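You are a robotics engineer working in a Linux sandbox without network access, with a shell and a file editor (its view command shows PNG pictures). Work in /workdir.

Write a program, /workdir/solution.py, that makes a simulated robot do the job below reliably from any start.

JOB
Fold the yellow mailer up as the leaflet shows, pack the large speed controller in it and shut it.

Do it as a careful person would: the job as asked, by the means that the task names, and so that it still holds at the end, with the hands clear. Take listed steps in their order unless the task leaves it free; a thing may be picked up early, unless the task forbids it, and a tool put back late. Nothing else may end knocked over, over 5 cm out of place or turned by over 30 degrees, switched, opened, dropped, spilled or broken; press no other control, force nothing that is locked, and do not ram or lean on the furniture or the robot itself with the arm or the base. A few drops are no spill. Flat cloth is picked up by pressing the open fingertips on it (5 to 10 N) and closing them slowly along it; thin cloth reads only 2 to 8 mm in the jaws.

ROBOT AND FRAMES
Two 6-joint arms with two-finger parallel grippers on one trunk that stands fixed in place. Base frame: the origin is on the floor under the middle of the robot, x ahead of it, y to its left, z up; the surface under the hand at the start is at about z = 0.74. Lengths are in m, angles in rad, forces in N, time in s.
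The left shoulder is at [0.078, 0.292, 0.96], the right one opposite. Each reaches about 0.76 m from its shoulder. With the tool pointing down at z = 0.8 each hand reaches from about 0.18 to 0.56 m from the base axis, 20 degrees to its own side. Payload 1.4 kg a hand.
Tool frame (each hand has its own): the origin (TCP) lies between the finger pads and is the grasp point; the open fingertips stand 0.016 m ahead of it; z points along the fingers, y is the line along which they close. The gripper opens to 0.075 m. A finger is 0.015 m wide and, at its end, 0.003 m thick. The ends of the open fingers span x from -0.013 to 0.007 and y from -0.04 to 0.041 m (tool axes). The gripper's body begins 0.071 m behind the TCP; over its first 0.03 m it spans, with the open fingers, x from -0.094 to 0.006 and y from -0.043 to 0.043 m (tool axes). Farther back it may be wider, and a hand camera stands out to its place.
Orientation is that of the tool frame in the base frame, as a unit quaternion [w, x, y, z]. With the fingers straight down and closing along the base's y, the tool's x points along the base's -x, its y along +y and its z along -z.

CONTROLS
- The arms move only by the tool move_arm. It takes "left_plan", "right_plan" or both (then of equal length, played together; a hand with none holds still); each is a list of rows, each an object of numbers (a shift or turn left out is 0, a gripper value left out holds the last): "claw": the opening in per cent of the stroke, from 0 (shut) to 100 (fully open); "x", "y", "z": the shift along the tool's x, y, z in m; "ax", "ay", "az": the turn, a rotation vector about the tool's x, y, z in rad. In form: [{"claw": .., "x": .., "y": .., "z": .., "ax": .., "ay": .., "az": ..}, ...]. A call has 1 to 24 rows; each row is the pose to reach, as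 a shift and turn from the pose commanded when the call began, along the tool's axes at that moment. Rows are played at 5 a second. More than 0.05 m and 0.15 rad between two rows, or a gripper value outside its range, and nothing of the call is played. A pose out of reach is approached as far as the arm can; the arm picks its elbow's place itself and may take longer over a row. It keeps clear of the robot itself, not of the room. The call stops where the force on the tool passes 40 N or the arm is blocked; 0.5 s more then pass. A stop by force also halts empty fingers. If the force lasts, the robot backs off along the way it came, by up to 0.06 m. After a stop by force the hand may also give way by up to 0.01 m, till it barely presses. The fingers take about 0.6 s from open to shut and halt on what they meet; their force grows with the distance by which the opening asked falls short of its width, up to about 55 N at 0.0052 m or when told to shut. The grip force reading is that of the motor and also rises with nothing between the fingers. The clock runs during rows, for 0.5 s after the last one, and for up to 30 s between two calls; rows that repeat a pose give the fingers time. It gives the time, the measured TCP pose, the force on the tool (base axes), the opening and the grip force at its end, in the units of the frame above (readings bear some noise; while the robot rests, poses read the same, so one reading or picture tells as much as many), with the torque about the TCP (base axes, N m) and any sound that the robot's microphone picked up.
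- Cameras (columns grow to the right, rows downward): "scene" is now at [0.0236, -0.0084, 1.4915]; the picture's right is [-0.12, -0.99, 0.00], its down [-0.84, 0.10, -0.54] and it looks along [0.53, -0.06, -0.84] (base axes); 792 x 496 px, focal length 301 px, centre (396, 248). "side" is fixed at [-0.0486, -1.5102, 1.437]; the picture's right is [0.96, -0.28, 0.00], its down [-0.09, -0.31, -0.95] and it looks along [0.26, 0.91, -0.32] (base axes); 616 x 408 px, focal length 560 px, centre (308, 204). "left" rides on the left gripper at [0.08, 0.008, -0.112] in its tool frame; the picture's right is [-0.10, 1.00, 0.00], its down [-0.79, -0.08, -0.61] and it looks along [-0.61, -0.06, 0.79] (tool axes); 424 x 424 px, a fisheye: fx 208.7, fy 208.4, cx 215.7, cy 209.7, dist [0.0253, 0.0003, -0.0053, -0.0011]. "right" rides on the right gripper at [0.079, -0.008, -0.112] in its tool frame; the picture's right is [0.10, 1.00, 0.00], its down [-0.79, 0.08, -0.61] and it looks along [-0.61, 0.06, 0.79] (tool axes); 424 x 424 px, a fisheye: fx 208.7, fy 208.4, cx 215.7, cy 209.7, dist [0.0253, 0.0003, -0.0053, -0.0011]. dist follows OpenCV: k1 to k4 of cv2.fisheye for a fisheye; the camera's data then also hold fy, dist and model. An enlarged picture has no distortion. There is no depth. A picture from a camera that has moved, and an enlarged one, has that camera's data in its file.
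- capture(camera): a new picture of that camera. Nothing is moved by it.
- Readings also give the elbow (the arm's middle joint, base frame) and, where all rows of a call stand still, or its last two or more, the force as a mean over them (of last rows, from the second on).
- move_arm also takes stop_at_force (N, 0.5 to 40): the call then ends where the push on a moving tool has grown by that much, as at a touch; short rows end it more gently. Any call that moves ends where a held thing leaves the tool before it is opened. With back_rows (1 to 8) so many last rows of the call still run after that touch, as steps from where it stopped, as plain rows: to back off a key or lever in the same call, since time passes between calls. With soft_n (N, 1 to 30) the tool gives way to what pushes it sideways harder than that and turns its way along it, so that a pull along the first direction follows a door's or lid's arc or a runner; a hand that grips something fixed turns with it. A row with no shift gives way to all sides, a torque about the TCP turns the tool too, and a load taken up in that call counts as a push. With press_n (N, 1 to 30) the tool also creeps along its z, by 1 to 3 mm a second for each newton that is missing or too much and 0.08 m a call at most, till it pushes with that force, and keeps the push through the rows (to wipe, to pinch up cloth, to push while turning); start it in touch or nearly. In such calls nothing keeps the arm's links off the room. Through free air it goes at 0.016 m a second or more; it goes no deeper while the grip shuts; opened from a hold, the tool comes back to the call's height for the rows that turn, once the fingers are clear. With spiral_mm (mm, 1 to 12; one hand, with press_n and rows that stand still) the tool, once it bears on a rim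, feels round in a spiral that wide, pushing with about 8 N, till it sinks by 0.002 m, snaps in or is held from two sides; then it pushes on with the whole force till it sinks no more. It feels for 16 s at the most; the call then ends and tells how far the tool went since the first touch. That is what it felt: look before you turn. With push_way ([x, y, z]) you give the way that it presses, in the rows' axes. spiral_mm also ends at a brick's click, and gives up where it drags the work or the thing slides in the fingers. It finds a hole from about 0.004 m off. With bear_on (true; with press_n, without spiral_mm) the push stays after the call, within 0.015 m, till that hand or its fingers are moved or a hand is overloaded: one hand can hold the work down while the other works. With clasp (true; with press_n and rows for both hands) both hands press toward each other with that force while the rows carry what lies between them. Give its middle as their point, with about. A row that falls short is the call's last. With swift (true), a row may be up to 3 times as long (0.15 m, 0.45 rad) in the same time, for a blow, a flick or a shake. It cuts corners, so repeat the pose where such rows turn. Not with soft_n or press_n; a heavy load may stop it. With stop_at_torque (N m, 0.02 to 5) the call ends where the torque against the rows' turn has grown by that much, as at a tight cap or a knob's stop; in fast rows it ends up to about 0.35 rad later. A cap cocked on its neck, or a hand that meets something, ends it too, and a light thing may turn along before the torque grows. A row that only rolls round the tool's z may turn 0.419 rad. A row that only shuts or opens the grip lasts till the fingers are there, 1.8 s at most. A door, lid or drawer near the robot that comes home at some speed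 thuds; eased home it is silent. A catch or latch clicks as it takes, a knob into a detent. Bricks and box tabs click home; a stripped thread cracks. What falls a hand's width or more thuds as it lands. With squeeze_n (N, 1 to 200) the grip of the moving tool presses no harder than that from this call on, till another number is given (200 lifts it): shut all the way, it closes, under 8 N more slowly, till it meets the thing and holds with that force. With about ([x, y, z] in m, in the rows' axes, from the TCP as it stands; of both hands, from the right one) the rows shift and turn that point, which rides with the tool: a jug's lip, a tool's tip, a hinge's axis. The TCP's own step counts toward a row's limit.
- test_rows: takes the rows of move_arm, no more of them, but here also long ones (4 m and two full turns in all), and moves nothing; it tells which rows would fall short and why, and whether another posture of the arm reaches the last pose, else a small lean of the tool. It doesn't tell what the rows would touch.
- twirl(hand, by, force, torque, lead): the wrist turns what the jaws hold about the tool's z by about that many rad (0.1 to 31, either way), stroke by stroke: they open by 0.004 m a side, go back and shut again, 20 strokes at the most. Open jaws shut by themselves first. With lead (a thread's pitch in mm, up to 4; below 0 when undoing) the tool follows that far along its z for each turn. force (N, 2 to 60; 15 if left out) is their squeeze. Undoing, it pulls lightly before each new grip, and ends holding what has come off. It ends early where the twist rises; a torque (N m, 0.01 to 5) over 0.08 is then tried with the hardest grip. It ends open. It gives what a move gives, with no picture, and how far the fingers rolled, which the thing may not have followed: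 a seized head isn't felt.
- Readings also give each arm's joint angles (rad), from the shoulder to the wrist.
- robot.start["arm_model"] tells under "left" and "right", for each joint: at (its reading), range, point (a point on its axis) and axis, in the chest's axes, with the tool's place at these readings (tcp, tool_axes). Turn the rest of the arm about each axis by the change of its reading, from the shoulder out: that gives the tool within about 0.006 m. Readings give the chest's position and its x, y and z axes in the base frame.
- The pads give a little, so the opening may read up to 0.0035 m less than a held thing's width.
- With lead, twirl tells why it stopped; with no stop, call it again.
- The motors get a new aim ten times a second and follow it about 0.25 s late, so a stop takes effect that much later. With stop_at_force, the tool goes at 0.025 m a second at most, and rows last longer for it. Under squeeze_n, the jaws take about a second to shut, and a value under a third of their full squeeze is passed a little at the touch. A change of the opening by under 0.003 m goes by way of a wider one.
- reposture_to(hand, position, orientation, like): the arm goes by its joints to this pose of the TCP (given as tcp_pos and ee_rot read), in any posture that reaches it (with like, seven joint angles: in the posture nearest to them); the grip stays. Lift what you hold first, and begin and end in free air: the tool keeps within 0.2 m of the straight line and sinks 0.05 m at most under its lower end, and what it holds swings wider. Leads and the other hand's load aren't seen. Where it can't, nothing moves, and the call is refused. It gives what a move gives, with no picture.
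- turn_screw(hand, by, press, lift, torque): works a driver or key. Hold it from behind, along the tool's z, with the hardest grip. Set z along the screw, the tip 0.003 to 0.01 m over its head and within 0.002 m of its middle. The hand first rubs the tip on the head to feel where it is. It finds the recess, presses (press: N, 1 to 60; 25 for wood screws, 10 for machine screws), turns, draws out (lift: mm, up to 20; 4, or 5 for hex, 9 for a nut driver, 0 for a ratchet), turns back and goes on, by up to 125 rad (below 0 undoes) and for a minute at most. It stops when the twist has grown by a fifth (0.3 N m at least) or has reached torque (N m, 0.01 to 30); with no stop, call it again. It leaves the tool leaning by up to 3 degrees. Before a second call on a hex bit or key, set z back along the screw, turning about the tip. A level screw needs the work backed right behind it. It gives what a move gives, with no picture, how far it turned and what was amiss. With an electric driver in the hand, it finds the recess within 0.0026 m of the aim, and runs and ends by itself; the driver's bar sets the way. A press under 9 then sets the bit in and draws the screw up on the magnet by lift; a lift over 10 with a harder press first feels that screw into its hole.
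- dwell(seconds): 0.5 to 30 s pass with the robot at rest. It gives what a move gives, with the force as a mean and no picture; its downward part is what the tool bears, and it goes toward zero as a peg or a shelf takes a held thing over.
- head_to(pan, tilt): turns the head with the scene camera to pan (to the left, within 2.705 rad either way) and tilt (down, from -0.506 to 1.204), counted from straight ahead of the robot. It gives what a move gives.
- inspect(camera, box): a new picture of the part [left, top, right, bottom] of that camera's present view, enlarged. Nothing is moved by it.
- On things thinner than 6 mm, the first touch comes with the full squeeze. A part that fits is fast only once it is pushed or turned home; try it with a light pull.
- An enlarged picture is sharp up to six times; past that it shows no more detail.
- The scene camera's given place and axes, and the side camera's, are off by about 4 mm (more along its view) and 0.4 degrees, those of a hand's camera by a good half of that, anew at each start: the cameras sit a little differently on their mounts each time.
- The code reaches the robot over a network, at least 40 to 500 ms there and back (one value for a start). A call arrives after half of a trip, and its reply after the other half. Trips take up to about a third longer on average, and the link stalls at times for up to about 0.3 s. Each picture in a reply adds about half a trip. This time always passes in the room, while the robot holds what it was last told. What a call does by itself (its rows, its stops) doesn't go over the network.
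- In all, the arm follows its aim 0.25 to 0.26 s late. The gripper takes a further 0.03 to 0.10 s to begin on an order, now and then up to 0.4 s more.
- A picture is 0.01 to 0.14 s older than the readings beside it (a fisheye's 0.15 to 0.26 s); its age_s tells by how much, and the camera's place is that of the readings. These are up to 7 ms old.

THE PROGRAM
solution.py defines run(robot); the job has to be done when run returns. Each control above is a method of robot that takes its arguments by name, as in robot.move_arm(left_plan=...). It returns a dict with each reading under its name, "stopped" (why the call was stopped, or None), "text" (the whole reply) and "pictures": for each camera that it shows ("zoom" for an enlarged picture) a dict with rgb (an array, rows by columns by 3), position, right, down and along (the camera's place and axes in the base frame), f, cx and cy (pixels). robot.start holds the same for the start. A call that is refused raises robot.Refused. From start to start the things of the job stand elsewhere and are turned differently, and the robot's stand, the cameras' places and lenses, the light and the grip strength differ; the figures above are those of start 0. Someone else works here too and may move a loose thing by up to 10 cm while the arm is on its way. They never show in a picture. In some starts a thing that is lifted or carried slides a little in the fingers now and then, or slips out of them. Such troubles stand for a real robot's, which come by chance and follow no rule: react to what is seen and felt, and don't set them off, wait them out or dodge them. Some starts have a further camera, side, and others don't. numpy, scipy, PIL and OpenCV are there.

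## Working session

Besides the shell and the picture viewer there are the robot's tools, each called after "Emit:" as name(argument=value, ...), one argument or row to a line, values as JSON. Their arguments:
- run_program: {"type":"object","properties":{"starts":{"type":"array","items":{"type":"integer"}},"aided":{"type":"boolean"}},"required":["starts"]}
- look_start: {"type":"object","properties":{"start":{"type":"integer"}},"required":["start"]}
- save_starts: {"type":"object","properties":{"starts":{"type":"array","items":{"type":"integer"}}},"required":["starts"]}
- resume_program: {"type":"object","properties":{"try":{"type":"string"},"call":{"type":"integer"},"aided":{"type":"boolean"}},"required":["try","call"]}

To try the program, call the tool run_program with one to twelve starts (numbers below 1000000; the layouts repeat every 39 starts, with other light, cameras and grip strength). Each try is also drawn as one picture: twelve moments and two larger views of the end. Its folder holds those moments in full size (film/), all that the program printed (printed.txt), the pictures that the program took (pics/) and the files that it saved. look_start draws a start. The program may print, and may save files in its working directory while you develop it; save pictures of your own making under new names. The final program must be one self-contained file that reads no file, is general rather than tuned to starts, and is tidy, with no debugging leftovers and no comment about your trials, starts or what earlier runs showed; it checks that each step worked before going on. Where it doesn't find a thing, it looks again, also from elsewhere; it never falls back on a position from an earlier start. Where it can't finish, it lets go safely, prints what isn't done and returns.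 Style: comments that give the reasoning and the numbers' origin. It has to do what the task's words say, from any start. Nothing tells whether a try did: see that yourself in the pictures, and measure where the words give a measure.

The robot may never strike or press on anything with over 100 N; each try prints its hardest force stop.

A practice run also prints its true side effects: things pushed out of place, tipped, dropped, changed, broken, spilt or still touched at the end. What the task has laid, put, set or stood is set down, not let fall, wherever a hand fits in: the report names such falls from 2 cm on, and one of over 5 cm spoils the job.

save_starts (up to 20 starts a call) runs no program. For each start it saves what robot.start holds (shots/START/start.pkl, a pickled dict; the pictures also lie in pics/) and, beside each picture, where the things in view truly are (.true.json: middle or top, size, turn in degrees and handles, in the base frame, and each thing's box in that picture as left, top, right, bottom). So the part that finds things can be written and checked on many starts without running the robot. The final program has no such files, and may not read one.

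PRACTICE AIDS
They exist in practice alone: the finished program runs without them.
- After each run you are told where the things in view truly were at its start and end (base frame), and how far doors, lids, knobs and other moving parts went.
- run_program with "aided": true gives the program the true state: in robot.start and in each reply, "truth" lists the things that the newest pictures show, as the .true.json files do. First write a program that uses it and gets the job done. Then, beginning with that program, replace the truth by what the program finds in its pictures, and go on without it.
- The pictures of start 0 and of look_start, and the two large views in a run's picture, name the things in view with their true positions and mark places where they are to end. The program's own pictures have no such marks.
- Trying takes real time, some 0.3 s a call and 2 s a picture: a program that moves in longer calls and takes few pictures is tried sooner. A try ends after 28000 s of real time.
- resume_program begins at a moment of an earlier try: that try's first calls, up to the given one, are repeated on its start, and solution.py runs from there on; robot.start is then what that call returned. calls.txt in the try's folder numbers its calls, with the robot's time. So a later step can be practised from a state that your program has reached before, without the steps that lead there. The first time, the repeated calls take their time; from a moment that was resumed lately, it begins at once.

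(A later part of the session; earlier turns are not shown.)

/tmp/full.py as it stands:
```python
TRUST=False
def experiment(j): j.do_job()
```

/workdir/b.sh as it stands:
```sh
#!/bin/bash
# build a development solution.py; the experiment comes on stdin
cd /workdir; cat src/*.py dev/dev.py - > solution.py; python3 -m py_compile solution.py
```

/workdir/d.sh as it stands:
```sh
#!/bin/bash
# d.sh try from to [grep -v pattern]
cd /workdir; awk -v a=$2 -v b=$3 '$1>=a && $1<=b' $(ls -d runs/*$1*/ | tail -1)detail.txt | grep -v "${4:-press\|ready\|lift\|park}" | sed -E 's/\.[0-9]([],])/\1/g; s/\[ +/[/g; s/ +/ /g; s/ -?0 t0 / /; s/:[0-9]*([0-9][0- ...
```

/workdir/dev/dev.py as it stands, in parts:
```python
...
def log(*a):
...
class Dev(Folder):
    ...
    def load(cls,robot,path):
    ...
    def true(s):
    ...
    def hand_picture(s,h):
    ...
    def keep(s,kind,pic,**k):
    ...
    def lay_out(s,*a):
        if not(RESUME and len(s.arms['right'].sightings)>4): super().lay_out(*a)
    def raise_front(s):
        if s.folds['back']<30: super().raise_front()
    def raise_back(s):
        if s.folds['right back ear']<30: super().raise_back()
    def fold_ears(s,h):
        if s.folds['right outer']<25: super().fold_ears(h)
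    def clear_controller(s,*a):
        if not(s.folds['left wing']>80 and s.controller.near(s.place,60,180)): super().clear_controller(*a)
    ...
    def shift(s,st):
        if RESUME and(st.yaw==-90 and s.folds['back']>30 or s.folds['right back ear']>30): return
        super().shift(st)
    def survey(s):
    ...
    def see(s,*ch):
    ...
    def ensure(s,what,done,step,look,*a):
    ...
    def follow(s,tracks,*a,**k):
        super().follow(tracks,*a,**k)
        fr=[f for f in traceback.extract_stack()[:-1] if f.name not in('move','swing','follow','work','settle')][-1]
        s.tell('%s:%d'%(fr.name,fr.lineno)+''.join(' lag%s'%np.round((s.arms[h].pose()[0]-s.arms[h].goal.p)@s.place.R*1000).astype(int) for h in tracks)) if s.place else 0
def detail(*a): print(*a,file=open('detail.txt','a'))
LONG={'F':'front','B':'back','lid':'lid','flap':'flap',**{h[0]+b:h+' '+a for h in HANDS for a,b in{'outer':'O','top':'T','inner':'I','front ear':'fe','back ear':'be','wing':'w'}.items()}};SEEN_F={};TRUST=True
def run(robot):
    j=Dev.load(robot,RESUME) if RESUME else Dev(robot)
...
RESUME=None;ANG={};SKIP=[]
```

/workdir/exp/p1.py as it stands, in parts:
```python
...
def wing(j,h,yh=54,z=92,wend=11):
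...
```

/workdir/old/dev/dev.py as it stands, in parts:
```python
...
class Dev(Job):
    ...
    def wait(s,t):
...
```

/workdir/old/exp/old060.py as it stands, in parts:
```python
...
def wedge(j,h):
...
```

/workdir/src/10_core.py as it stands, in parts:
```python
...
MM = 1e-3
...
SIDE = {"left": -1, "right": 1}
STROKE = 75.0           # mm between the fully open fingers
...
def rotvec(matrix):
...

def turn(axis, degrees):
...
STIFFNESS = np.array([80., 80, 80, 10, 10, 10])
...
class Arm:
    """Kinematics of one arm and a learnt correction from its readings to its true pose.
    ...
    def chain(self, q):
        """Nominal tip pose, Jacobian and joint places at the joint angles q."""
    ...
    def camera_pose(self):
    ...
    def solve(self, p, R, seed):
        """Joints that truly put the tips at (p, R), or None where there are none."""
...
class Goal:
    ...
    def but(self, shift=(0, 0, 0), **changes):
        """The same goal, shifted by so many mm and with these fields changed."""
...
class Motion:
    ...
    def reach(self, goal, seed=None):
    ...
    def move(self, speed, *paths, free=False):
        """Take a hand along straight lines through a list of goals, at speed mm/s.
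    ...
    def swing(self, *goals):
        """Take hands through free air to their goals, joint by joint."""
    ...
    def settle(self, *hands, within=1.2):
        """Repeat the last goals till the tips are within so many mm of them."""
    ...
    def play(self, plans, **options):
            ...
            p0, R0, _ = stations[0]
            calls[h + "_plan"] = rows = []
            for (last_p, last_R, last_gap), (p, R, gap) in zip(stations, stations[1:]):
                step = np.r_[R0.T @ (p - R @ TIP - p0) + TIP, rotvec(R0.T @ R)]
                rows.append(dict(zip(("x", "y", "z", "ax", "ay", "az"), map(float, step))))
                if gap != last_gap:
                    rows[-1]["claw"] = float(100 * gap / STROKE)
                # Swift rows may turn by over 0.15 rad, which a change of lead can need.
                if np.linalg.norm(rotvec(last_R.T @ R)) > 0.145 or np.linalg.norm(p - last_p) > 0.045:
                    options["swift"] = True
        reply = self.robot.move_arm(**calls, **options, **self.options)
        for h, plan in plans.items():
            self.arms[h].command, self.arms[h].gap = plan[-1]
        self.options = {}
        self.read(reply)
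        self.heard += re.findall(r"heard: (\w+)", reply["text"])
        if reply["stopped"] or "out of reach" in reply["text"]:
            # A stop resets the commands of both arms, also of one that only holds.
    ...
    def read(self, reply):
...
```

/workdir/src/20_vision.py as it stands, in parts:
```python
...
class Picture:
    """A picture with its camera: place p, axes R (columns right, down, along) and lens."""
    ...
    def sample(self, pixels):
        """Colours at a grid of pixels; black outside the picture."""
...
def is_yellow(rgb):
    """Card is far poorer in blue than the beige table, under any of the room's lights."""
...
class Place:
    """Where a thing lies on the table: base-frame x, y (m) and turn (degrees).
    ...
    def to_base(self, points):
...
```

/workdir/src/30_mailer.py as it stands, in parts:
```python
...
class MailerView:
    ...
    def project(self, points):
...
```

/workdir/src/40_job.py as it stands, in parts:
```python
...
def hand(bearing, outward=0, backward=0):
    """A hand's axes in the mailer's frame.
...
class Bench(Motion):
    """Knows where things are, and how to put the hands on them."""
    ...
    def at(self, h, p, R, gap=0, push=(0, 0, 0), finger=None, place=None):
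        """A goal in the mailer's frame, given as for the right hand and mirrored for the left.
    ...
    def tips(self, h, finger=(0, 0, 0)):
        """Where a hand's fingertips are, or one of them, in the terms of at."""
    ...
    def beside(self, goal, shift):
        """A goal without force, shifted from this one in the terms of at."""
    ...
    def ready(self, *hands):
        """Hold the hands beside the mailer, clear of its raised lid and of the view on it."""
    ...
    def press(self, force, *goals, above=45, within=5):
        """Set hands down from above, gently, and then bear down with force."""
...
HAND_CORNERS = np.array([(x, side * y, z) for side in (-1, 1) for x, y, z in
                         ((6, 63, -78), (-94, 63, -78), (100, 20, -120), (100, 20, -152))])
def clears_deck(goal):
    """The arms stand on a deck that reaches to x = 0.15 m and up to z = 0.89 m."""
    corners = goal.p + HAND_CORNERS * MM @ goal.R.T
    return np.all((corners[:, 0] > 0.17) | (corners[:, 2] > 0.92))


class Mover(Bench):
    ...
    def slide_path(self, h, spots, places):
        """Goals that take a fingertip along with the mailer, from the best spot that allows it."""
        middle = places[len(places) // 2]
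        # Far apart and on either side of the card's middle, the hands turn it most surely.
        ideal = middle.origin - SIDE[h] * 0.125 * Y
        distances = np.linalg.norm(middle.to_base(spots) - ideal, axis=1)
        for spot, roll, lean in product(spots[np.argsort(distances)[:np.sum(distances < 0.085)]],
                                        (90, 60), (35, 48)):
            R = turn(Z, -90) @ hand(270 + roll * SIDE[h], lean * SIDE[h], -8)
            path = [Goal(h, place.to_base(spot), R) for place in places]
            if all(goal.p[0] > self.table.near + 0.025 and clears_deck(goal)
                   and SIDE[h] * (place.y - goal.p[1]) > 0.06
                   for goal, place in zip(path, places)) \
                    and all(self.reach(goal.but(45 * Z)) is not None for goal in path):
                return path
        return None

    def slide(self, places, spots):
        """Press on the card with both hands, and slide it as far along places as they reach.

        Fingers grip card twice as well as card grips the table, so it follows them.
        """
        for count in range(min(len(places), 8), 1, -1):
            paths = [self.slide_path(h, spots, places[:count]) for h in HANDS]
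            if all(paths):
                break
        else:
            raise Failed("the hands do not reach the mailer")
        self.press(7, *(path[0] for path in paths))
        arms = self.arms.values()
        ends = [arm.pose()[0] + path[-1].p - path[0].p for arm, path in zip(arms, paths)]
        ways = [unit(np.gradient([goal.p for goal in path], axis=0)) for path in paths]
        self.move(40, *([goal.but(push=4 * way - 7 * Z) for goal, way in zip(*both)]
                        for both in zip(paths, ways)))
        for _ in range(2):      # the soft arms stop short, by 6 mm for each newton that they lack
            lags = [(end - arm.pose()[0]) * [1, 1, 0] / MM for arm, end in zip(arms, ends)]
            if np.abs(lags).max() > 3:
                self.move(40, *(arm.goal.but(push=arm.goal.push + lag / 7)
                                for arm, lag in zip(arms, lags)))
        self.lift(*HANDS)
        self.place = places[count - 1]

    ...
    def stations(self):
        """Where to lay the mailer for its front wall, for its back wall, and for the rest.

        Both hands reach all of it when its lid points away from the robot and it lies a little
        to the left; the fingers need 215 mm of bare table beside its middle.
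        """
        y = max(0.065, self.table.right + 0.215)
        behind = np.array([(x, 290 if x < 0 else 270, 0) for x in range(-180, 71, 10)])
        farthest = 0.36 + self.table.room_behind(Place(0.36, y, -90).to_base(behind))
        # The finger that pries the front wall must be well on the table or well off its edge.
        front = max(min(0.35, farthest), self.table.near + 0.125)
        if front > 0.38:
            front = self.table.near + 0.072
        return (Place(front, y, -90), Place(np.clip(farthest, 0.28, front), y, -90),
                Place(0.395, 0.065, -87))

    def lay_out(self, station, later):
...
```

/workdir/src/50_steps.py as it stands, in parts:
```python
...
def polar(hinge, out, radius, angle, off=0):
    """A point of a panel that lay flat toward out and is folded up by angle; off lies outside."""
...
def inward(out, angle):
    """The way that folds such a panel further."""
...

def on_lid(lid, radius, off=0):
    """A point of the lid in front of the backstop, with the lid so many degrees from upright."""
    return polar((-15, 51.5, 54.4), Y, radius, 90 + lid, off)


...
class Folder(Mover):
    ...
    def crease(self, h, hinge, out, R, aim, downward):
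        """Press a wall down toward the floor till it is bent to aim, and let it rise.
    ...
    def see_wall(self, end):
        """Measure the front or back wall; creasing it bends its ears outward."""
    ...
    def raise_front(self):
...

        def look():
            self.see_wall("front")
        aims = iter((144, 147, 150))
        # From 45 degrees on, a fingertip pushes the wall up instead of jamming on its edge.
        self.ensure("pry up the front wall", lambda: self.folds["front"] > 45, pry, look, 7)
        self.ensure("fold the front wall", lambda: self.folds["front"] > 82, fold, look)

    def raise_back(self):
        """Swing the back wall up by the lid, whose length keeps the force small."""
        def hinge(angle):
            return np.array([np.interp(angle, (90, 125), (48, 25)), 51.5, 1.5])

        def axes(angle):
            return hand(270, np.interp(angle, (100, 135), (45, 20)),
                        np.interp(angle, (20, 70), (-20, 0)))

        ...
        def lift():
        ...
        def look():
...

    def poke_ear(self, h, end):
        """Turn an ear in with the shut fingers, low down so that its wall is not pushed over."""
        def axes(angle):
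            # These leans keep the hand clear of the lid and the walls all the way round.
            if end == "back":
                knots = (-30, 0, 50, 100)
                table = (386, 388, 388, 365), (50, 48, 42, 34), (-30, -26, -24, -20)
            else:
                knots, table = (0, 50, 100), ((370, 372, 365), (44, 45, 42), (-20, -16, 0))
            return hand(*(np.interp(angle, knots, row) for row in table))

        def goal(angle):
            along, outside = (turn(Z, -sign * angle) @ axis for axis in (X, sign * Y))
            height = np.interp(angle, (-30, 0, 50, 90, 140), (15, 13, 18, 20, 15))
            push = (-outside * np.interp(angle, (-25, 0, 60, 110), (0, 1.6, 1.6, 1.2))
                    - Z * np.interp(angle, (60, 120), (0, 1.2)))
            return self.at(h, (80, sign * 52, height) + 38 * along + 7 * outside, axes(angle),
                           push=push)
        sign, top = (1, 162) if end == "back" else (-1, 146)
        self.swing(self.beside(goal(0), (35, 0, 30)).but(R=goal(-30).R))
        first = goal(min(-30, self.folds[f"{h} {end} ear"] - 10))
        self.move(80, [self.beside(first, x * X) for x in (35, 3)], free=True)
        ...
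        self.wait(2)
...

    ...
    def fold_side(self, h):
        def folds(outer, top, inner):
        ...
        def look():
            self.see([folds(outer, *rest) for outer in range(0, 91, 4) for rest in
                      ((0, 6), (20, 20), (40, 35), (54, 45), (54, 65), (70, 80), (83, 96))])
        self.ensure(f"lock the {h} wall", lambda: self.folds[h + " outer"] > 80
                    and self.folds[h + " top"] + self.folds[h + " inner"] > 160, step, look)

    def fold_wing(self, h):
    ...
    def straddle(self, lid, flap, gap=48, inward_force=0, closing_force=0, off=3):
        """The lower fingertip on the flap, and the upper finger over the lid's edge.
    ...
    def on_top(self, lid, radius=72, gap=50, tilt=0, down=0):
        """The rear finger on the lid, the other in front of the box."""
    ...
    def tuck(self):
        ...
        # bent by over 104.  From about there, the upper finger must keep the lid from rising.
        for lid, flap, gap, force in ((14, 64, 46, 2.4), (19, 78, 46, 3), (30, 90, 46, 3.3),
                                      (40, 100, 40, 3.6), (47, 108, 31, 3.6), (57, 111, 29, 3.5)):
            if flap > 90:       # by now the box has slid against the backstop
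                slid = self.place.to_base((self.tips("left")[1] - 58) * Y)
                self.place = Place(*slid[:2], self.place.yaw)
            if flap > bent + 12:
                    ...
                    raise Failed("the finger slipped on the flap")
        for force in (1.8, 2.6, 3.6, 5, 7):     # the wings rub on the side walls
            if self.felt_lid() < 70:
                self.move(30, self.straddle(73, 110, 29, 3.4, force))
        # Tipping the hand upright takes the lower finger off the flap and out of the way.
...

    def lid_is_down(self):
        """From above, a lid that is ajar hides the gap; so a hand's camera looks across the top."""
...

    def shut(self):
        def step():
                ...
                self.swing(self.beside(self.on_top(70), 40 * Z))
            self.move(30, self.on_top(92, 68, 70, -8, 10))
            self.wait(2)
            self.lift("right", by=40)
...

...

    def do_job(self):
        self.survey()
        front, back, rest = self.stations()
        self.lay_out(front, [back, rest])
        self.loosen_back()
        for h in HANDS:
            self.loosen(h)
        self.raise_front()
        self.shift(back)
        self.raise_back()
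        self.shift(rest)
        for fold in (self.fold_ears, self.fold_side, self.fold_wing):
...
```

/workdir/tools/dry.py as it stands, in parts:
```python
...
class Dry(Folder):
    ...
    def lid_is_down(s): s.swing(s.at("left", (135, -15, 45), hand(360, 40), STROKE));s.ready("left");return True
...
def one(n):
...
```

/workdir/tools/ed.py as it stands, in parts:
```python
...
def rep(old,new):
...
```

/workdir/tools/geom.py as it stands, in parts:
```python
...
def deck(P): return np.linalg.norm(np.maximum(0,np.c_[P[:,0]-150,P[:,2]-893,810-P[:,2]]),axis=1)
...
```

```bash
cd /workdir && cat tools/pre.py; cat tools/dry.py; ls shots | tr '\n' ' '
```

```text
# pre.py try call : kinematic dry run of the rest of the job from a checkpoint
import sys;T,N=sys.argv[1],int(sys.argv[2]);__name__='x'
exec(open('/workdir/tools/dry.py').read());exec(open('/workdir/dev/dev.py').read())
d=Dev.load(FakeRobot({}),(T,N));j=object.__new__(Dry);vars(j).update(vars(d));j.robot=FakeRobot({});j.bad={};j.out=[];j.env=[];fit_controller=lambda *a:j.controller
try: exec(sys.argv[3])
except Failed as e: print('FAIL',e,['%s%d'%(f.name,f.lineno) for f in traceback.extract_tb(e.__traceback__) if f.filename=='<string>'][-4:-1])
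print({k:round(v) for k,v in j.bad.items()})
# offline kinematic dry run of the whole job: dry.py starts...
import sys,pickle,glob,json,traceback
from multiprocessing import Pool
src=''.join(open(f).read() for f in sorted(glob.glob('/workdir/src/*.py')));exec(src);exec(open('/workdir/tools/geom.py').read())
class FakeRobot:
    Refused=KeyError
    def __init__(s,st): s.start=st
    def __getattr__(s,n): return lambda **k: {'text':''}
class Dry(Folder):
    def read(s,*a): pass
    def find_blank(s): pass
    def find_controller(s): pass
    def hand_picture(s,h): return None
    def lid_is_down(s): s.swing(s.at("left", (135, -15, 45), hand(360, 40), STROKE));s.ready("left");return True
    def see(s,*a): pass
    def calibrate(s,h,n):
        super().calibrate(h,n);s.arms[h].sightings=[0]*s.n;s.out.append("FAILcal%d"%s.n) if s.n<4 else 0;s.n=0
    def set_controller_down(s,g):
        super().set_controller_down(g);b=np.degrees(np.arctan2(g.R[1,0],g.R[0,0]));s.controller=Place(*(g.p-turn(Z,b)@X*.009)[:2],b)
        if not s.controller.near(s.place,50,180): s.out.append('ctl(%.2f,%.2f)'%(s.controller.x,s.controller.y))
    def slide(s,*a): super().slide(*a);s.out.append('s')
    def back_off(s): raise
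    def grip(s,h,gap,**o):
        super().grip(h,gap,**o)
        if o: s.arms[h].width=46
    def play(s,plans,**o):
        for i in range(len(next(iter(plans.values())))):
            for h in plans: s.arms[h].command,s.arms[h].gap=plans[h][i];s.arms[h].width=46 if s.carrying and h=='right' else s.arms[h].gap
            if i%3==0:
                P={h:cloud(*a.chain(a.command)[:2],a.width)[::3] for h,a in s.arms.items()};Lk={h:links(a,a.command) for h,a in s.arms.items()}
                s.note('keep',min(cKDTree(Lk['left']).query(Lk['right'])[0].min()-105,*[cKDTree(Lk[h]).query(P[OTHER[h]])[0].min()-55 for h in HANDS]),5)
                s.note('deck',min(deck(P[h]).min() for h in HANDS)-10,3)
    def note(s,kind,v,lim):
        if v<lim: k=kind+':'+s.where;s.bad[k]=min(s.bad.get(k,999),v)
    def follow(s,tracks,*a,**k):
        fr=[f for f in traceback.extract_stack() if f.filename=='<string>' and f.name not in('move','swing','follow','press','lift','settle','work')][-1];s.where='%s%d'%(fr.name,fr.lineno)
        super().follow(tracks,False);n=len(next(iter(tracks.values())))
        for i in list(range(0,n,3))+[n-1]:
            for h in tracks: s.arms[h].reading=tracks[h][i][0];s.arms[h].width=46 if s.carrying and h=='right' else tracks[h][i][1].gap
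            P={h:cloud(*a.true_pose(a.reading)[:2],a.width) for h,a in s.arms.items()}
            s.note('hands',cKDTree(P['left']).query(P['right'][::2],distance_upper_bound=30)[0].min(),8)
            for h in tracks:
                a=s.arms[h];s.note('lim',100*np.abs(a.limits-a.reading[:,None]).min(),4)
                s.note('table',P[h][gripper(a.width)[0][:,2]<-30,2].min()-740,8)
                s.env.append((s.where,h,(P[h][::9]-s.place.origin*1000).astype('i2')))
def one(n):
    global fit_camera,fit_controller
    st=pickle.load(open(f'/workdir/shots/{n}/start.pkl','rb'));d=json.load(open(f'/workdir/shots/{n}/pics/000_scene.true.json'));d=d if isinstance(d,list) else d['things'];T={t['name']:t for t in d}
    j=Dry(FakeRobot(st));j.bad={};j.out=[];j.env=[];j.n=0;j.scene=Picture(st['pictures']['scene'])
    f=glob.glob(f'/workdir/tables/{n}.pkl')
    if f: vars(j.scene).update(pickle.load(open(f[0],'rb'))['pic']);j.scene.rgb=np.float32(j.scene.rgb)
    j.place,j.controller=[Place(*T[k]['centre'][:2],T[k]['yaw']) for k in('yellow mailer','large speed controller')]
    def fit_camera(*a): j.n+=1;return 0
    fit_controller=lambda *a:j.controller
    if not f:
        old=j.survey
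        def sv(): old();j.table.far[:]=j.table.near+.42;j.table.taken[:]=(j.table.grid[...,1]<j.table.right-.08)|(j.table.grid[...,0]<j.table.near)
        j.survey=sv
    try: j.do_job()
    except Failed as e: j.out.append('FAIL %s %s'%(e,['%s%d'%(f.name,f.lineno) for f in traceback.extract_tb(e.__traceback__) if f.filename=='<string>'][-4:-1]))
    return n,j.out,j.bad,j.env,['%.2f,%.2f'%(p.x,p.y) for p in j.stations()[:2]]
if __name__=='__main__':
    R=Pool().map(one,[int(a) for a in sys.argv[1:]] or range(39));B={}
    for n,out,bad,env,st in R:
        if any('FAIL' in o for o in out) or sys.argv[1:]: print(n,*st,*out,end='; ')
        for k,v in bad.items(): B.setdefault(k,[]).append((round(v),n))
    print()
    for k,v in B.items(): print(k,len(v),sorted(v)[:3])
    pickle.dump([r[3] for r in R[:4]],open('/tmp/env.pkl','wb'))
0 1 10 11 12 13 14 15 16 17 18 19 2 20 21 22 23 24 25 26 27 28 29 3 30 31 32 33 34 35 36 37 38 4 5 6 7 8 9 
```

```bash
cd /workdir && cat > /tmp/lf.py <<'E'
import json,pickle,lzma,glob
exec(''.join(open(f).read() for f in sorted(glob.glob('/workdir/src/*.py'))));exec(open('/workdir/dev/dev.py').read())
o=[]
for n in range(39):
    d=json.load(open(f'/workdir/shots/{n}/pics/000_scene.true.json'));d=d if isinstance(d,list) else d['things'];T={t['name']:t for t in d}
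    L=T.get('mailer leaflet')
    if L:
        if n==0: print(L)
        o.append((L['centre'][0],n,L['centre'][1],L['yaw']))
print(' '.join('%d:(%.3f,%.2f,%d)'%(n,x,y,w) for x,n,y,w in sorted(o)))
class FR:
    Refused=KeyError;start={}
for T,N in (('083_start23',157),('083_start0',169),('083_start9',None)):
    if N is None: N=[int(l.split()[0]) for l in open('/workdir/runs/%s/log.txt'%T) if 'pry up' in l][0]
    j=Dev.load(FR(),(T,N));a=j.arms['left']
    g=j.at('left',polar(np.array([55,-51.5+17,4.5]),-Y,37.5,-3),turn(np.cross(-Y,Z),-3)@hand(360),75);q=j.reach(g);p,R=a.chain(q)[:2]
    print(T,round(j.place.x,3),'nominal tip',np.round(p*1000),'corner',np.round((p+HAND_CORNERS*MM@R.T)[:,0].min()*1000), 'far',(np.interp([-.05,0,.065,.13,.2],j.table.ys,j.table.far)*1000).round())
E
python3 /tmp/lf.py; python3 - <<'E'
import cv2
a=cv2.imread('/workdir/runs/083_start23/film.png');print(a.shape)
import glob
f=sorted(glob.glob('/workdir/runs/083_start23/film/*'))[-1];cv2.imwrite('/workdir/view/a.png',cv2.imread(f));print(cv2.imread(f).shape)
E
```

```text
083_start23 0.309 nominal tip [234. 137. 742.] corner 169.0 far [880. 880. 617. 532. 560.]
083_start0 0.31 nominal tip [224. 106. 744.] corner 153.0 far [630. 624. 621. 620. 724.]
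083_start9 0.329 nominal tip [257. 126. 742.] corner 195.0 far [664. 668. 674. 680. 692.]
(1000, 1280, 3)
(400, 640, 3)
```

View /workdir/view/a.png

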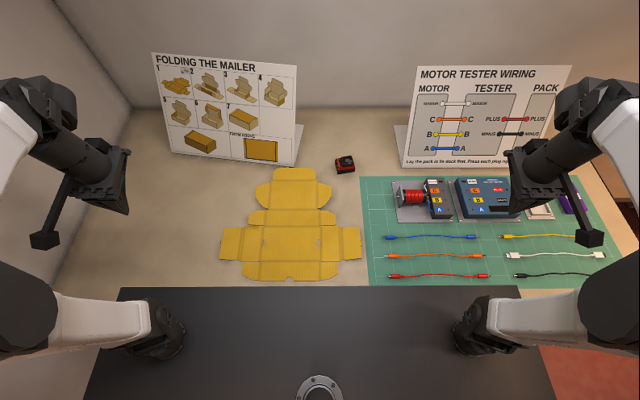

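```bash
cd /workdir && ./d.sh 083_start0 38 96 'xx' | cut -c1-150
```

```text
38 park057 lag[1 0 1] m[-2,-5,1] 1 t0 
40 press066 lag[1 1 2] lag[1 -2 -2] L[-118,25,52]f[-1,1,3] R[120,-21,49]f[-1,-4,1] m[-2,-5,1] 1 t0 
41 press067 lag[-2 -2 0] lag[1 -1 -1] L[-121,23,12]f[0,-1,2] R[120,-20,11]f[-1,1,2] m[-2,-5,1] 1 t0 
42 press069 lag[0 0 1] lag[-2 -2 1] L[-119,24,6]f[1,0,2] R[118,-21,6]f[-1,-1,5] m[-2,-5,1] 
44 slide176 lag[12 9 -1] lag[-2 0 2] L[-26,61,5]f[-3,0,1] R[40,-178,7]f[4,5,8] m[-23,-82,2] -35 t0 
45 slide181 lag[5 3 -2] lag[-3 0 2] L[-32,55,3]f[3,2,-1] m[-25,-83,2] -34 t0 
46 slide181 lag[2 2 -2] lag[-3 0 1] L[-35,54,3]f[3,2,1] m[-27,-85,2] -33 t0 
47 lift075 lag[2 -1 1] lag[5 2 2] L[-36,51,57]f[0,0,-4] R[47,-176,57]f[0,1,-3] m[-27,-85,2] -33 t0 
48 park057 lag[0 1 2] lag[1 2 0] m[5,-34,2] 27 t0 
52 press066 lag[1 1 1] lag[0 1 1] L[-118,25,52]f[0,2,1] R[120,-19,51]f[1,1,3] m[-1,-9,2] 1 t0 
53 press067 lag[1 -2 1] lag[0 -1 -1] L[-118,23,13]f[0,-1,2] R[119,-20,11]f[1,0,3] m[-1,-9,2] 1 t0 
54 press069 lag[2 -1 1] lag[-2 -1 2] L[-118,23,6]f[1,1,5] R[117,-20,7]f[-1,0,4] m[-1,-9,2] 1 t0 
55 slide176 lag[-20 -46 -2] lag[4 3 2] L[-106,53,4]f[-8,-10,19] R[113,-44,8]f[5,5,8] m[4,-7,2] -12 t0 
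56 slide181 lag[37 81 33] lag[-5 -3 2] L[-49,181,39]f[-1,-2,2] R[103,-50,7]f[4,2,10] m[-1,-2,2] -16 t0 
58 back_off102 lag[3 0 0] L[-105,171,107]f[1,0,-3] R[107,-50,7]f[2,0,3] m[-2,-3,2] -15 t0 
59 back_off102 lag[-1 2 1] R[148,-80,81]f[-1,0,-3] m[-2,-4,2] -16 t0 
60 park057 lag[1 0 1] lag[1 0 1] m[-2,-4,2] -16 t0 
64 press066 lag[0 1 0] lag[0 1 1] L[-120,11,50]f[-1,1,2] R[120,-4,52]f[1,1,3] m[-1,-9,2] 
65 press067 lag[-2 0 0] lag[0 0 1] L[-121,9,13]f[0,1,3] R[119,-4,13]f[-1,0,3] m[-1,-9,2] 
66 press069 lag[1 1 1] lag[-1 -1 2] L[-118,11,6]f[1,1,3] R[119,-5,7]f[-1,0,4] m[-1,-9,1] 
67 slide176 lag[-8 -40 -2] lag[-2 1 1] L[-122,11,4]f[-4,-11,22] R[118,-4,7]f[3,1,7] m[-1,-9,1] lT=0.9
68 slide181 lag[12 77 26] lag[-2 0 2] L[-101,128,31]f[-1,-1,2] m[-1,-4,2] -2 t0 rT=1.1
70 back_off102 lag[0 2 1] L[-154,108,102]f[2,1,-3] R[120,-4,7]f[1,0,3] m[-1,-4,1] -2 t0 
71 back_off102 lag[-2 2 1] R[166,-23,81]f[-2,-1,-3] m[-1,-4,2] -2 t0 
72 park057 lag[1 0 0] lag[0 1 1] m[-1,-4,2] -2 t0 
76 press066 lag[0 0 -1] lag[0 -1 -1] L[-119,-5,50]f[-1,1,1] R[120,-5,50]f[0,0,2] m[-1,-9,2] 
77 press067 lag[2 -2 1] lag[-1 -1 1] L[-117,-6,13]f[-1,1,2] R[118,-5,13]f[1,0,3] m[-1,-9,2] 
78 press069 lag[2 0 1] lag[-2 -3 2] L[-117,-5,6]f[2,0,5] R[117,-7,7]f[-2,1,6] m[-1,-10,1] 
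79 slide176 lag[-3 -31 -1] lag[-3 -2 2] L[-121,-3,4]f[-3,-11,20] m[-1,-9,1] 
80 slide181 lag[3 59 15] lag[-2 -3 1] L[-115,86,20]f[0,-3,2] m[-1,-3,1] -3 t0 
81 slide181 lag[-4 16 0] lag[-2 -3 1] L[-122,43,6]f[0,4,2] m[-1,-4,2] -3 t0 
82 lift075 lag[-4 3 -1] lag[1 1 0] L[-122,30,55]f[0,-1,-2] R[121,-4,56]f[0,0,-3] m[-1,-4,2] -3 t0 
83 park057 lag[0 0 1] lag[0 0 1] m[0,-20,2] 5 t0 
87 press066 lag[1 3 0] lag[0 -1 1] L[-119,-2,51]f[0,1,3] R[119,-5,51]f[1,-1,3] m[-2,-9,2] 
88 press067 lag[0 -1 0] lag[0 -1 0] L[-119,-6,12]f[0,1,2] R[120,-5,12]f[0,0,3] m[-2,-9,2] 
89 press069 lag[1 -1 1] lag[-1 -1 2] L[-118,-6,6]f[0,1,5] R[118,-6,7]f[-1,0,5] m[-2,-9,1] 
90 slide176 lag[-1 -23 -1] lag[0 1 2] L[-121,-7,4]f[-2,-10,18] R[118,-4,7]f[4,0,5] m[-2,-9,1] 
91 slide181 lag[-2 47 8] lag[-2 0 1] L[-122,63,14]f[0,-3,2] R[116,-5,7]f[4,0,8] m[-2,-1,2] -3 t0 
92 slide181 lag[-5 17 1] lag[-2 -1 1] L[-125,33,6]f[0,3,1] m[-2,-2,2] -3 t0 
93 lift075 lag[-5 2 -2] lag[1 2 0] L[-125,18,54]f[-1,1,-2] R[119,-3,55]f[0,-1,-3] m[-2,-3,2] -2 t0 
94 park057 lag[1 1 0] lag[0 1 1] m[-1,-14,2] 3 t0 
```

```bash
cd /workdir && cat > /tmp/st.py <<'E'
import pickle
exec(''.join(open(f).read() for f in sorted(__import__('glob').glob('/workdir/src/*.py'))))
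np.set_printoptions(precision=2,suppress=True,linewidth=200)
st=pickle.load(open('/workdir/shots/0/start.pkl','rb'))
print('margin for ways 0,45,...315 deg (0=+x)')
for h,p in (('left',(.30,.18)),('left',(.42,.3)),('left',(.28,.42)),('right',(.3,-.05)),('right',(.4,.1))):
    a=Arm(st,h)
    for lean,back in ((35,-20),(35,-8),(35,4),(35,16),(48,-8)):
        R=turn(Z,-90)@hand(270+90*SIDE[h],lean*SIDE[h],back);q=a.solve(np.array([*p,.746]),R,a.q0)
        if q is None: print(h,p,lean,back,None);continue
        J=a.chain(q)[2][:3];K=np.linalg.inv(J/STIFFNESS@J.T)/1000
        W=np.array([turn(Z,d)@X for d in range(0,360,45)])
        print(h[0],p,lean,back,np.array([w@K@w+.5*(K@w)[2] for w in W]))
E
python3 /tmp/st.py
```

```text
margin for ways 0,45,...315 deg (0=+x)
l (0.3, 0.18) 35 -20 [0.05 0.14 1.37 2.28 1.5  0.27 0.11 0.35]
l (0.3, 0.18) 35 -8 [-0.03  0.28  0.99  1.17  0.6   0.13  0.15  0.13]
l (0.3, 0.18) 35 4 [0.05 0.35 0.65 0.52 0.2  0.13 0.19 0.09]
l (0.3, 0.18) 35 16 [0.14 0.38 0.48 0.27 0.1  0.16 0.22 0.11]
l (0.3, 0.18) 48 -8 [0.01 0.47 1.46 1.47 0.52 0.1  0.42 0.37]
l (0.42, 0.3) 35 -20 [0.13 0.08 0.4  0.75 0.62 0.25 0.15 0.23]
l (0.42, 0.3) 35 -8 [0.08 0.12 0.33 0.43 0.3  0.16 0.17 0.16]
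l (0.42, 0.3) 35 4 [0.09 0.16 0.29 0.28 0.16 0.13 0.18 0.15]
l (0.42, 0.3) 35 16 [0.13 0.21 0.27 0.21 0.12 0.14 0.18 0.16]
l (0.42, 0.3) 48 -8 [0.11 0.16 0.42 0.49 0.28 0.14 0.22 0.23]
left (0.28, 0.42) 35 -20 None
left (0.28, 0.42) 35 -8 None
left (0.28, 0.42) 35 4 None
left (0.28, 0.42) 35 16 None
left (0.28, 0.42) 48 -8 None
r (0.3, -0.05) 35 -20 [0.13 0.36 0.16 0.18 1.02 1.65 1.09 0.22]
r (0.3, -0.05) 35 -8 [0.05 0.16 0.17 0.13 0.5  0.99 0.89 0.32]
r (0.3, -0.05) 35 4 [0.08 0.09 0.18 0.15 0.22 0.51 0.64 0.38]
r (0.3, -0.05) 35 16 [0.14 0.09 0.2  0.19 0.13 0.29 0.49 0.39]
r (0.3, -0.05) 48 -8 [0.04 0.36 0.42 0.13 0.51 1.41 1.44 0.51]
r (0.4, 0.1) 35 -20 [0.16 0.33 0.2  0.13 0.52 0.87 0.6  0.16]
r (0.4, 0.1) 35 -8 [0.11 0.2  0.17 0.12 0.3  0.54 0.47 0.19]
r (0.4, 0.1) 35 4 [0.1  0.14 0.16 0.13 0.19 0.35 0.37 0.21]
r (0.4, 0.1) 35 16 [0.11 0.12 0.17 0.14 0.15 0.25 0.31 0.22]
r (0.4, 0.1) 48 -8 [0.11 0.36 0.32 0.12 0.38 0.88 0.8  0.26]
```

```bash
cd /workdir && cat tools/ed.py && PYTHONPATH=tools python3 - <<'E'
from ed import rep
rep('''        for spot, roll, lean in product(spots[np.argsort(distances)[:np.sum(distances < 0.085)]],
                                        (90, 60), (35, 48)):
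            R = turn(Z, -90) @ hand(270 + roll * SIDE[h], lean * SIDE[h], -8)
''','''        # Near the robot, a hand that leans toward it jams when it pushes, like a door wedge.
        for spot, away, roll, lean in product(
                spots[np.argsort(distances)[:np.sum(distances < 0.085)]],
                (16, 4, -8), (90, 60), (35, 48)):
            R = turn(Z, -90) @ hand(270 + roll * SIDE[h], lean * SIDE[h], away)
''')
rep('''            if all(goal.p[0] > self.table.near + 0.025 and clears_deck(goal)
''','''            if all(goal.p[0] > self.table.near + 0.025 and clears_deck(goal.but(-20 * X))
''')
rep('''arm.goal.push + lag / 7)''','''arm.goal.push + np.clip(lag / 7, -1.5, 1.5))''')
rep('''(corners[:, 0] > 0.17)''','''(corners[:, 0] > 0.18)''')
rep('''        """Where to lay the mailer for its front wall, for its back wall, and for the rest.
''','''        """Where to lay the mailer for its back wall, for its front wall, and for the rest.
''')
rep('''        # The finger that pries the front wall must be well on the table or well off its edge.
        front = max(min(0.35, farthest), self.table.near + 0.125)
        if front > 0.38:
            front = self.table.near + 0.072
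        return (Place(front, y, -90), Place(np.clip(farthest, 0.28, front), y, -90),
                Place(0.395, 0.065, -87))
''','''        back = max(np.clip(farthest, 0.285, 0.35), self.table.near + 0.055)
        # The finger that pries the front wall must land on the table, its hand clear of the deck.
        front = max(0.35, self.table.near + 0.13)
        return Place(back, y, -90), Place(front, y, -90), Place(0.395, 0.065, -87)
''')
rep('''        front, back, rest = self.stations()
        self.lay_out(front, [back, rest])
''','''        back, front, rest = self.stations()
        self.lay_out(back, [front, rest])
''')
rep('''        self.raise_front()
        self.shift(back)
        self.raise_back()
''','''        self.lift_back()
        self.shift(front)
        self.raise_front()
        self.shift(back)
        self.fold_back()
''')
s=open('/workdir/src/50_steps.py').read()
a=s.index('    def raise_back(self):');b=s.index('    def poke_ear(')
s=s[:a]+'''    def behind_back(self, angle, radius=163, moment=200, slide=0):
        """The left fingers under the back wall and the lid, which rise as one."""
        way = inward(Y, angle) + slide * inward(Y, angle + 90)
        return self.at("left", polar(back_hinge(angle), Y, radius, angle, 5), back_axes(angle),
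                       push=moment / radius * way)

    def lift_back(self):
        """Swing the back wall up by the lid, whose length keeps the force small.

        It stays half way, which makes the mailer shorter and leaves room over its front wall.
        """
        def step():
            self.press(16, self.at("right", (30, 5, 6), hand(360, 28, -14)), above=65)
            # In under the tuck flap from its side, behind the wing.
            self.swing(self.at("left", (95, 217, 60), R))
            self.move(60, self.at("left", (85, 217, 9), R), free=True)
            self.settle("left")
            self.move(30, [self.at("left", p, R) for p in ((66, 217, 9), (50, 214, 22))])
            self.folds["back"] = 46
            self.move(70, [self.behind_back(angle) for angle in range(15, 91, 15)])
            self.move(100, [self.behind_back(angle, moment=0) for angle in (75, 60, 45, 38)]
                      + [self.beside(self.behind_back(38), 110 * X)])
            self.lift("right", by=70)
            self.ready()
        R = back_axes(0)
        self.ensure("lift the back wall", lambda: self.folds["back"] > 30, step,
                    lambda: self.see_wall("back"))

    def fold_back(self):
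        def step():
            # The lid will sweep over the floor, so the right hand holds its side wall instead.
            self.press(22, self.at("right", (174, 0, 6.5), hand(360, 38), 67))
            start = goal(min(self.folds["back"] - 8, 60), moment=0)
            self.swing(self.beside(start, 110 * X))
            self.move(100, start, free=True)
            # The finger slides down the lid onto the wall, or the lid's crease would give.
            self.move(60, [goal(60, 163, 100), goal(75), goal(90, 158, 250, 0.5)]
                      + [goal(angle, radius, 300, 1) for angle, radius in
                         ((105, 135), (120, 110), (130, 85), (135, 62), (138, 44))])
            self.crease("left", back_hinge(140), Y, back_axes(140), next(aims), 1)
            self.folds.update({"back": 87, "left back ear": -12, "right back ear": -12})
            self.move(70, [self.at("left", (40, 62, 47), hand(270, 35, 3)),
                           self.at("left", (70, 85, 60), hand(270, 45, 3)),
                           self.at("left", (170, 85, 100), hand(270, 45))])
            self.lift("right")
            self.ready()
        goal = self.behind_back
        aims = iter((140, 143, 145))    # any further, and the lid bears on the front wall
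        self.ensure("fold the back wall", lambda: self.folds["back"] > 80, step,
                    lambda: self.see_wall("back"))

'''+s[b:]
open('/workdir/src/50_steps.py','w').write(s)
rep('''def on_lid(lid, radius, off=0):''','''def back_hinge(angle):
    """Where along its crease the back wall is pushed at this angle."""
    return np.array([np.interp(angle, (90, 125), (48, 25)), 51.5, 1.5])


def back_axes(angle):
    """How the hand that pushes it leans, to keep clear of the lid and within reach."""
    return hand(270, np.interp(angle, (100, 135), (45, 20)), np.interp(angle, (20, 70), (-20, 0)))


def on_lid(lid, radius, off=0):''')
rep('''            self.see([folds(outer, *rest) for outer in range(0, 91, 4) for rest in
                      ((0, 6), (20, 20), (40, 35), (54, 45), (54, 65), (70, 80), (83, 96))])
        self.ensure(f"lock the {h} wall", lambda: self.folds[h + " outer"] > 80
                    and self.folds[h + " top"] + self.folds[h + " inner"] > 160, step, look)
''','''            self.see([folds(89.5, 86, 93)] + [
                folds(outer, *rest) for outer in range(0, 69, 4)
                for rest in ((0, 6), (20, 20), (40, 35), (54, 45), (45, 65))])
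        # Unless its tab holds it, the outer wall springs back to about 50 degrees.
        self.ensure(f"lock the {h} wall", lambda: self.folds[h + " outer"] > 80, step, look)
        # A push on the wall's top drives the tab right down into its slot.
        self.press(15, self.at(h, (78, -12, 58), hand(360, 5, -12)), above=30, within=1.5)
        self.lift(h, by=30)
        self.ready(h)
''')
rep('''                if np.linalg.norm(rotvec(last_R.T @ R)) > 0.145 or np.linalg.norm(p - last_p) > 0.045:
''','''                if (np.linalg.norm(rotvec(last_R.T @ R)) > 0.145
                        or np.linalg.norm(p - last_p) > 0.045):
''')
rep('''        for lid, flap, gap, force in ((14, 64, 46, 2.4), (19, 78, 46, 3), (30, 90, 46, 3.3),
                                      (40, 100, 40, 3.6), (47, 108, 31, 3.6), (57, 111, 29, 3.5)):
            if flap > 90:       # by now the box has slid against the backstop
                slid = self.place.to_base((self.tips("left")[1] - 58) * Y)
''','''        for lid, flap, gap, force in ((14, 64, 46, 2.4), (19, 78, 46, 3), (30, 90, 46, 3.2),
                                      (40, 97, 40, 3.2), (47, 103, 31, 3.2), (57, 106, 29, 3)):
            if flap > 90:       # by now the box has slid against the backstop
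                slid = self.place.to_base((self.tips("left")[1] - 61) * Y)
''')
rep('''self.straddle(73, 110, 29, 3.4, force)''','''self.straddle(73, 105, 29, 3, force)''')
rep('''        for force in (1.8, 2.6, 3.6, 5, 7):''','''        for force in (2.4, 3.6, 5, 7):''')
s=open('/workdir/src/50_steps.py').read()
a=s.index('    def lid_is_down(self):');b=s.index('    def shut(')
s=s[:a]+'''    def seen_lid(self):
        """The lid's angle from upright, if that is over 60 degrees.

        From above, a lid that is ajar hides the gap; so a hand's camera looks across the top.
        """
        self.swing(self.at("left", (135, -15, 45), hand(360, 40), STROKE))
        picture = self.hand_picture("left")
        self.ready("left")
        for lid in range(90, 60, -1):
            far_edge = self.place.to_base([on_lid(lid, r, 1.5) + 87 * X for r in range(70, 96, 5)])
            if is_yellow(picture.sample(picture.project(far_edge)[None])).mean() < 0.5:
                return lid
        return None

'''+s[b:]
a=s.index('        def look():\n            self.folds.update(lid=55');b=s.index('    def do_job(')
s=s[:a]+'''        def look():
            lid = self.seen_lid()
            if lid:
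                self.folds.update(lid=lid, flap=178 - lid)
                self.see()
                self.folds["lid"] = lid
            else:
                self.folds.update(lid=45, flap=60)
                self.see([{"lid": lid, "flap": flap}
                          for lid in range(-6, 59, 4) for flap in range(30, 100, 8)])
        self.ensure("shut the lid", lambda: self.folds["lid"] > 85, step, look, 4)

'''+s[b:]
s=s.replace('''            self.move(30, self.on_top(92, 68, 70, -8, 10))
            self.wait(2)''','''            self.move(30, self.on_top(92, 68, 70, -8, 10))
            self.wait(20)       # so long does the lid's crease go on setting''')
open('/workdir/src/50_steps.py','w').write(s)
d=open('/workdir/dev/dev.py').read()
d=d.replace('''    def raise_front(s):
        if s.folds['back']<30: super().raise_front()
    def raise_back(s):
        if s.folds['right back ear']<30: super().raise_back()
''','''    def raise_front(s):
        if s.folds['back']<65: super().raise_front()
    def fold_back(s):
        if s.folds['right back ear']<30: super().fold_back()
    def fold_side(s,h):
        if not(RESUME and s.folds['left outer']>80): super().fold_side(h)
''').replace('''        if RESUME and(st.yaw==-90 and s.folds['back']>30 or s.folds['right back ear']>30): return
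''','''        s.shifts=getattr(s,'shifts',0)+1 if getattr(s,'run',0)==RESUME else 1;s.run=RESUME
        if RESUME and(s.shifts==1 and s.folds['front']>10 or s.shifts==2 and s.folds['back']>65 or s.folds['right back ear']>30): return
''').replace('''if s.place else 0
def detail''','''if s.place else 0
        if fr.name=='tuck' and s.arms['right'].goal.push.any() and s.robot.truth:
            r=s.robot.last;p=Picture(r['pictures']['right']) if 'right' in r['pictures'] else Bench.hand_picture(s,'right');p.p,p.R=s.arms['right'].camera_pose();s.keep('tuck',p,place=vars(s.place),folds=s.folds,offset=s.offset)
def detail''')
open('/workdir/dev/dev.py','w').write(d)
d=open('/workdir/tools/dry.py').read().replace('def lid_is_down(s)','def seen_lid(s)').replace('s.ready("left");return True','s.ready("left");return 90')
open('/workdir/tools/dry.py','w').write(d)
E
time python3 tools/dry.py
```

```text
import glob
def rep(old,new):
    hits=[f for f in glob.glob('/workdir/src/*.py')+['/workdir/dev/dev.py'] if old in open(f).read()]
    assert len(hits)==1 and open(hits[0]).read().count(old)==1,(hits,old)
    s=open(hits[0]).read();open(hits[0],'w').write(s.replace(old,new))
16 0.36,0.07 0.43,0.07 ctl(0.60,-0.17) s s FAIL the left hand cannot reach [0.379, 0.12, 0.757] ['pry1450', 'pry1397', 'move270']; 31 0.36,0.07 0.43,0.07 ctl(0.60,-0.17) s s FAIL the left hand cannot reach [0.379, 0.12, 0.757] ['pry1450', 'pry1397', 'move270']; 34 0.35,0.07 0.42,0.07 ctl(0.59,-0.23) s s FAIL the left hand cannot reach [0.385, 0.12, 0.751] ['pry1450', 'pry1396', 'move270']; 
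hands:poke_ear1550 36 [(6, 0), (6, 1), (6, 2)]
lim:park1058 7 [(1, 1), (1, 3), (1, 10)]
lim:slide1175 4 [(3, 16), (3, 25), (4, 12)]
table:slide1175 3 [(4, 12), (4, 18), (4, 22)]
table:slide1179 3 [(4, 12), (4, 18), (4, 22)]
table:slide1184 3 [(4, 12), (4, 18), (4, 22)]
table:slide1186 3 [(4, 12), (4, 18), (4, 22)]
lim:pry1396 2 [(2, 16), (2, 31)]
lim:set_controller_down1240 1 [(1, 17)]
lim:slide1179 2 [(3, 25), (4, 22)]
table:pick_controller1222 1 [(5, 27)]
table:set_controller_down1234 1 [(5, 27)]
table:set_controller_down1238 1 [(5, 27)]
lim:calibrate1027 1 [(2, 31)]
lim:pry1397 1 [(2, 34)]
real	2m15.167s
user	4m17.988s
sys	0m0.951s
```

```bash
cd /workdir && PYTHONPATH=tools python3 - <<'E'
from ed import rep
rep('''        # The finger that pries the front wall must land on the table, its hand clear of the deck.
        front = max(0.35, self.table.near + 0.13)
''','''        # The hand that pries the front wall is clear of the deck and within reach between
        # 0.33 and 0.41 m, and its outer finger must be well on the table or well off its edge.
        front = max(0.35, self.table.near + 0.122)
        if front > 0.39:
            front = self.table.near + 0.072
''')
rep('(16, 4, -8), (90, 60), (35, 48)):','(16, 4, -8), (90, 60), (35, 45)):')
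E
time python3 tools/dry.py 12 16 17 18 22 25 31 34 8 9; ./b.sh < /tmp/full.py
```

```text
12 0.33,0.07 0.35,0.07 ctl(0.57,-0.08) s s s s s; 16 0.36,0.07 0.38,0.07 s s s s; 17 0.32,0.07 0.35,0.07 ctl(0.34,-0.16) ctl(0.57,-0.26) s s s s; 18 0.33,0.08 0.35,0.08 ctl(0.57,-0.08) s s s s; 22 0.35,0.07 0.37,0.07 ctl(0.58,-0.10) s s s s; 25 0.35,0.07 0.37,0.07 ctl(0.58,-0.10) s s s s; 31 0.36,0.07 0.38,0.07 ctl(0.58,-0.10) s s s s; 34 0.35,0.07 0.36,0.07 ctl(0.58,-0.23) s s s s; 8 0.32,0.07 0.35,0.07 ctl(0.58,-0.14) s s s s s s; 9 0.35,0.07 0.37,0.07 ctl(0.58,-0.10) s s s s; 
lim:slide1175 5 [(3, 16), (3, 25), (4, 12)]
hands:poke_ear1553 10 [(6, 8), (6, 9), (6, 12)]
lim:set_controller_down1240 1 [(1, 17)]
lim:park1058 1 [(2, 17)]
lim:slide1179 2 [(3, 25), (4, 22)]
lim:calibrate1027 1 [(2, 31)]
real	0m45.277s
user	1m13.211s
sys	0m0.339s
```

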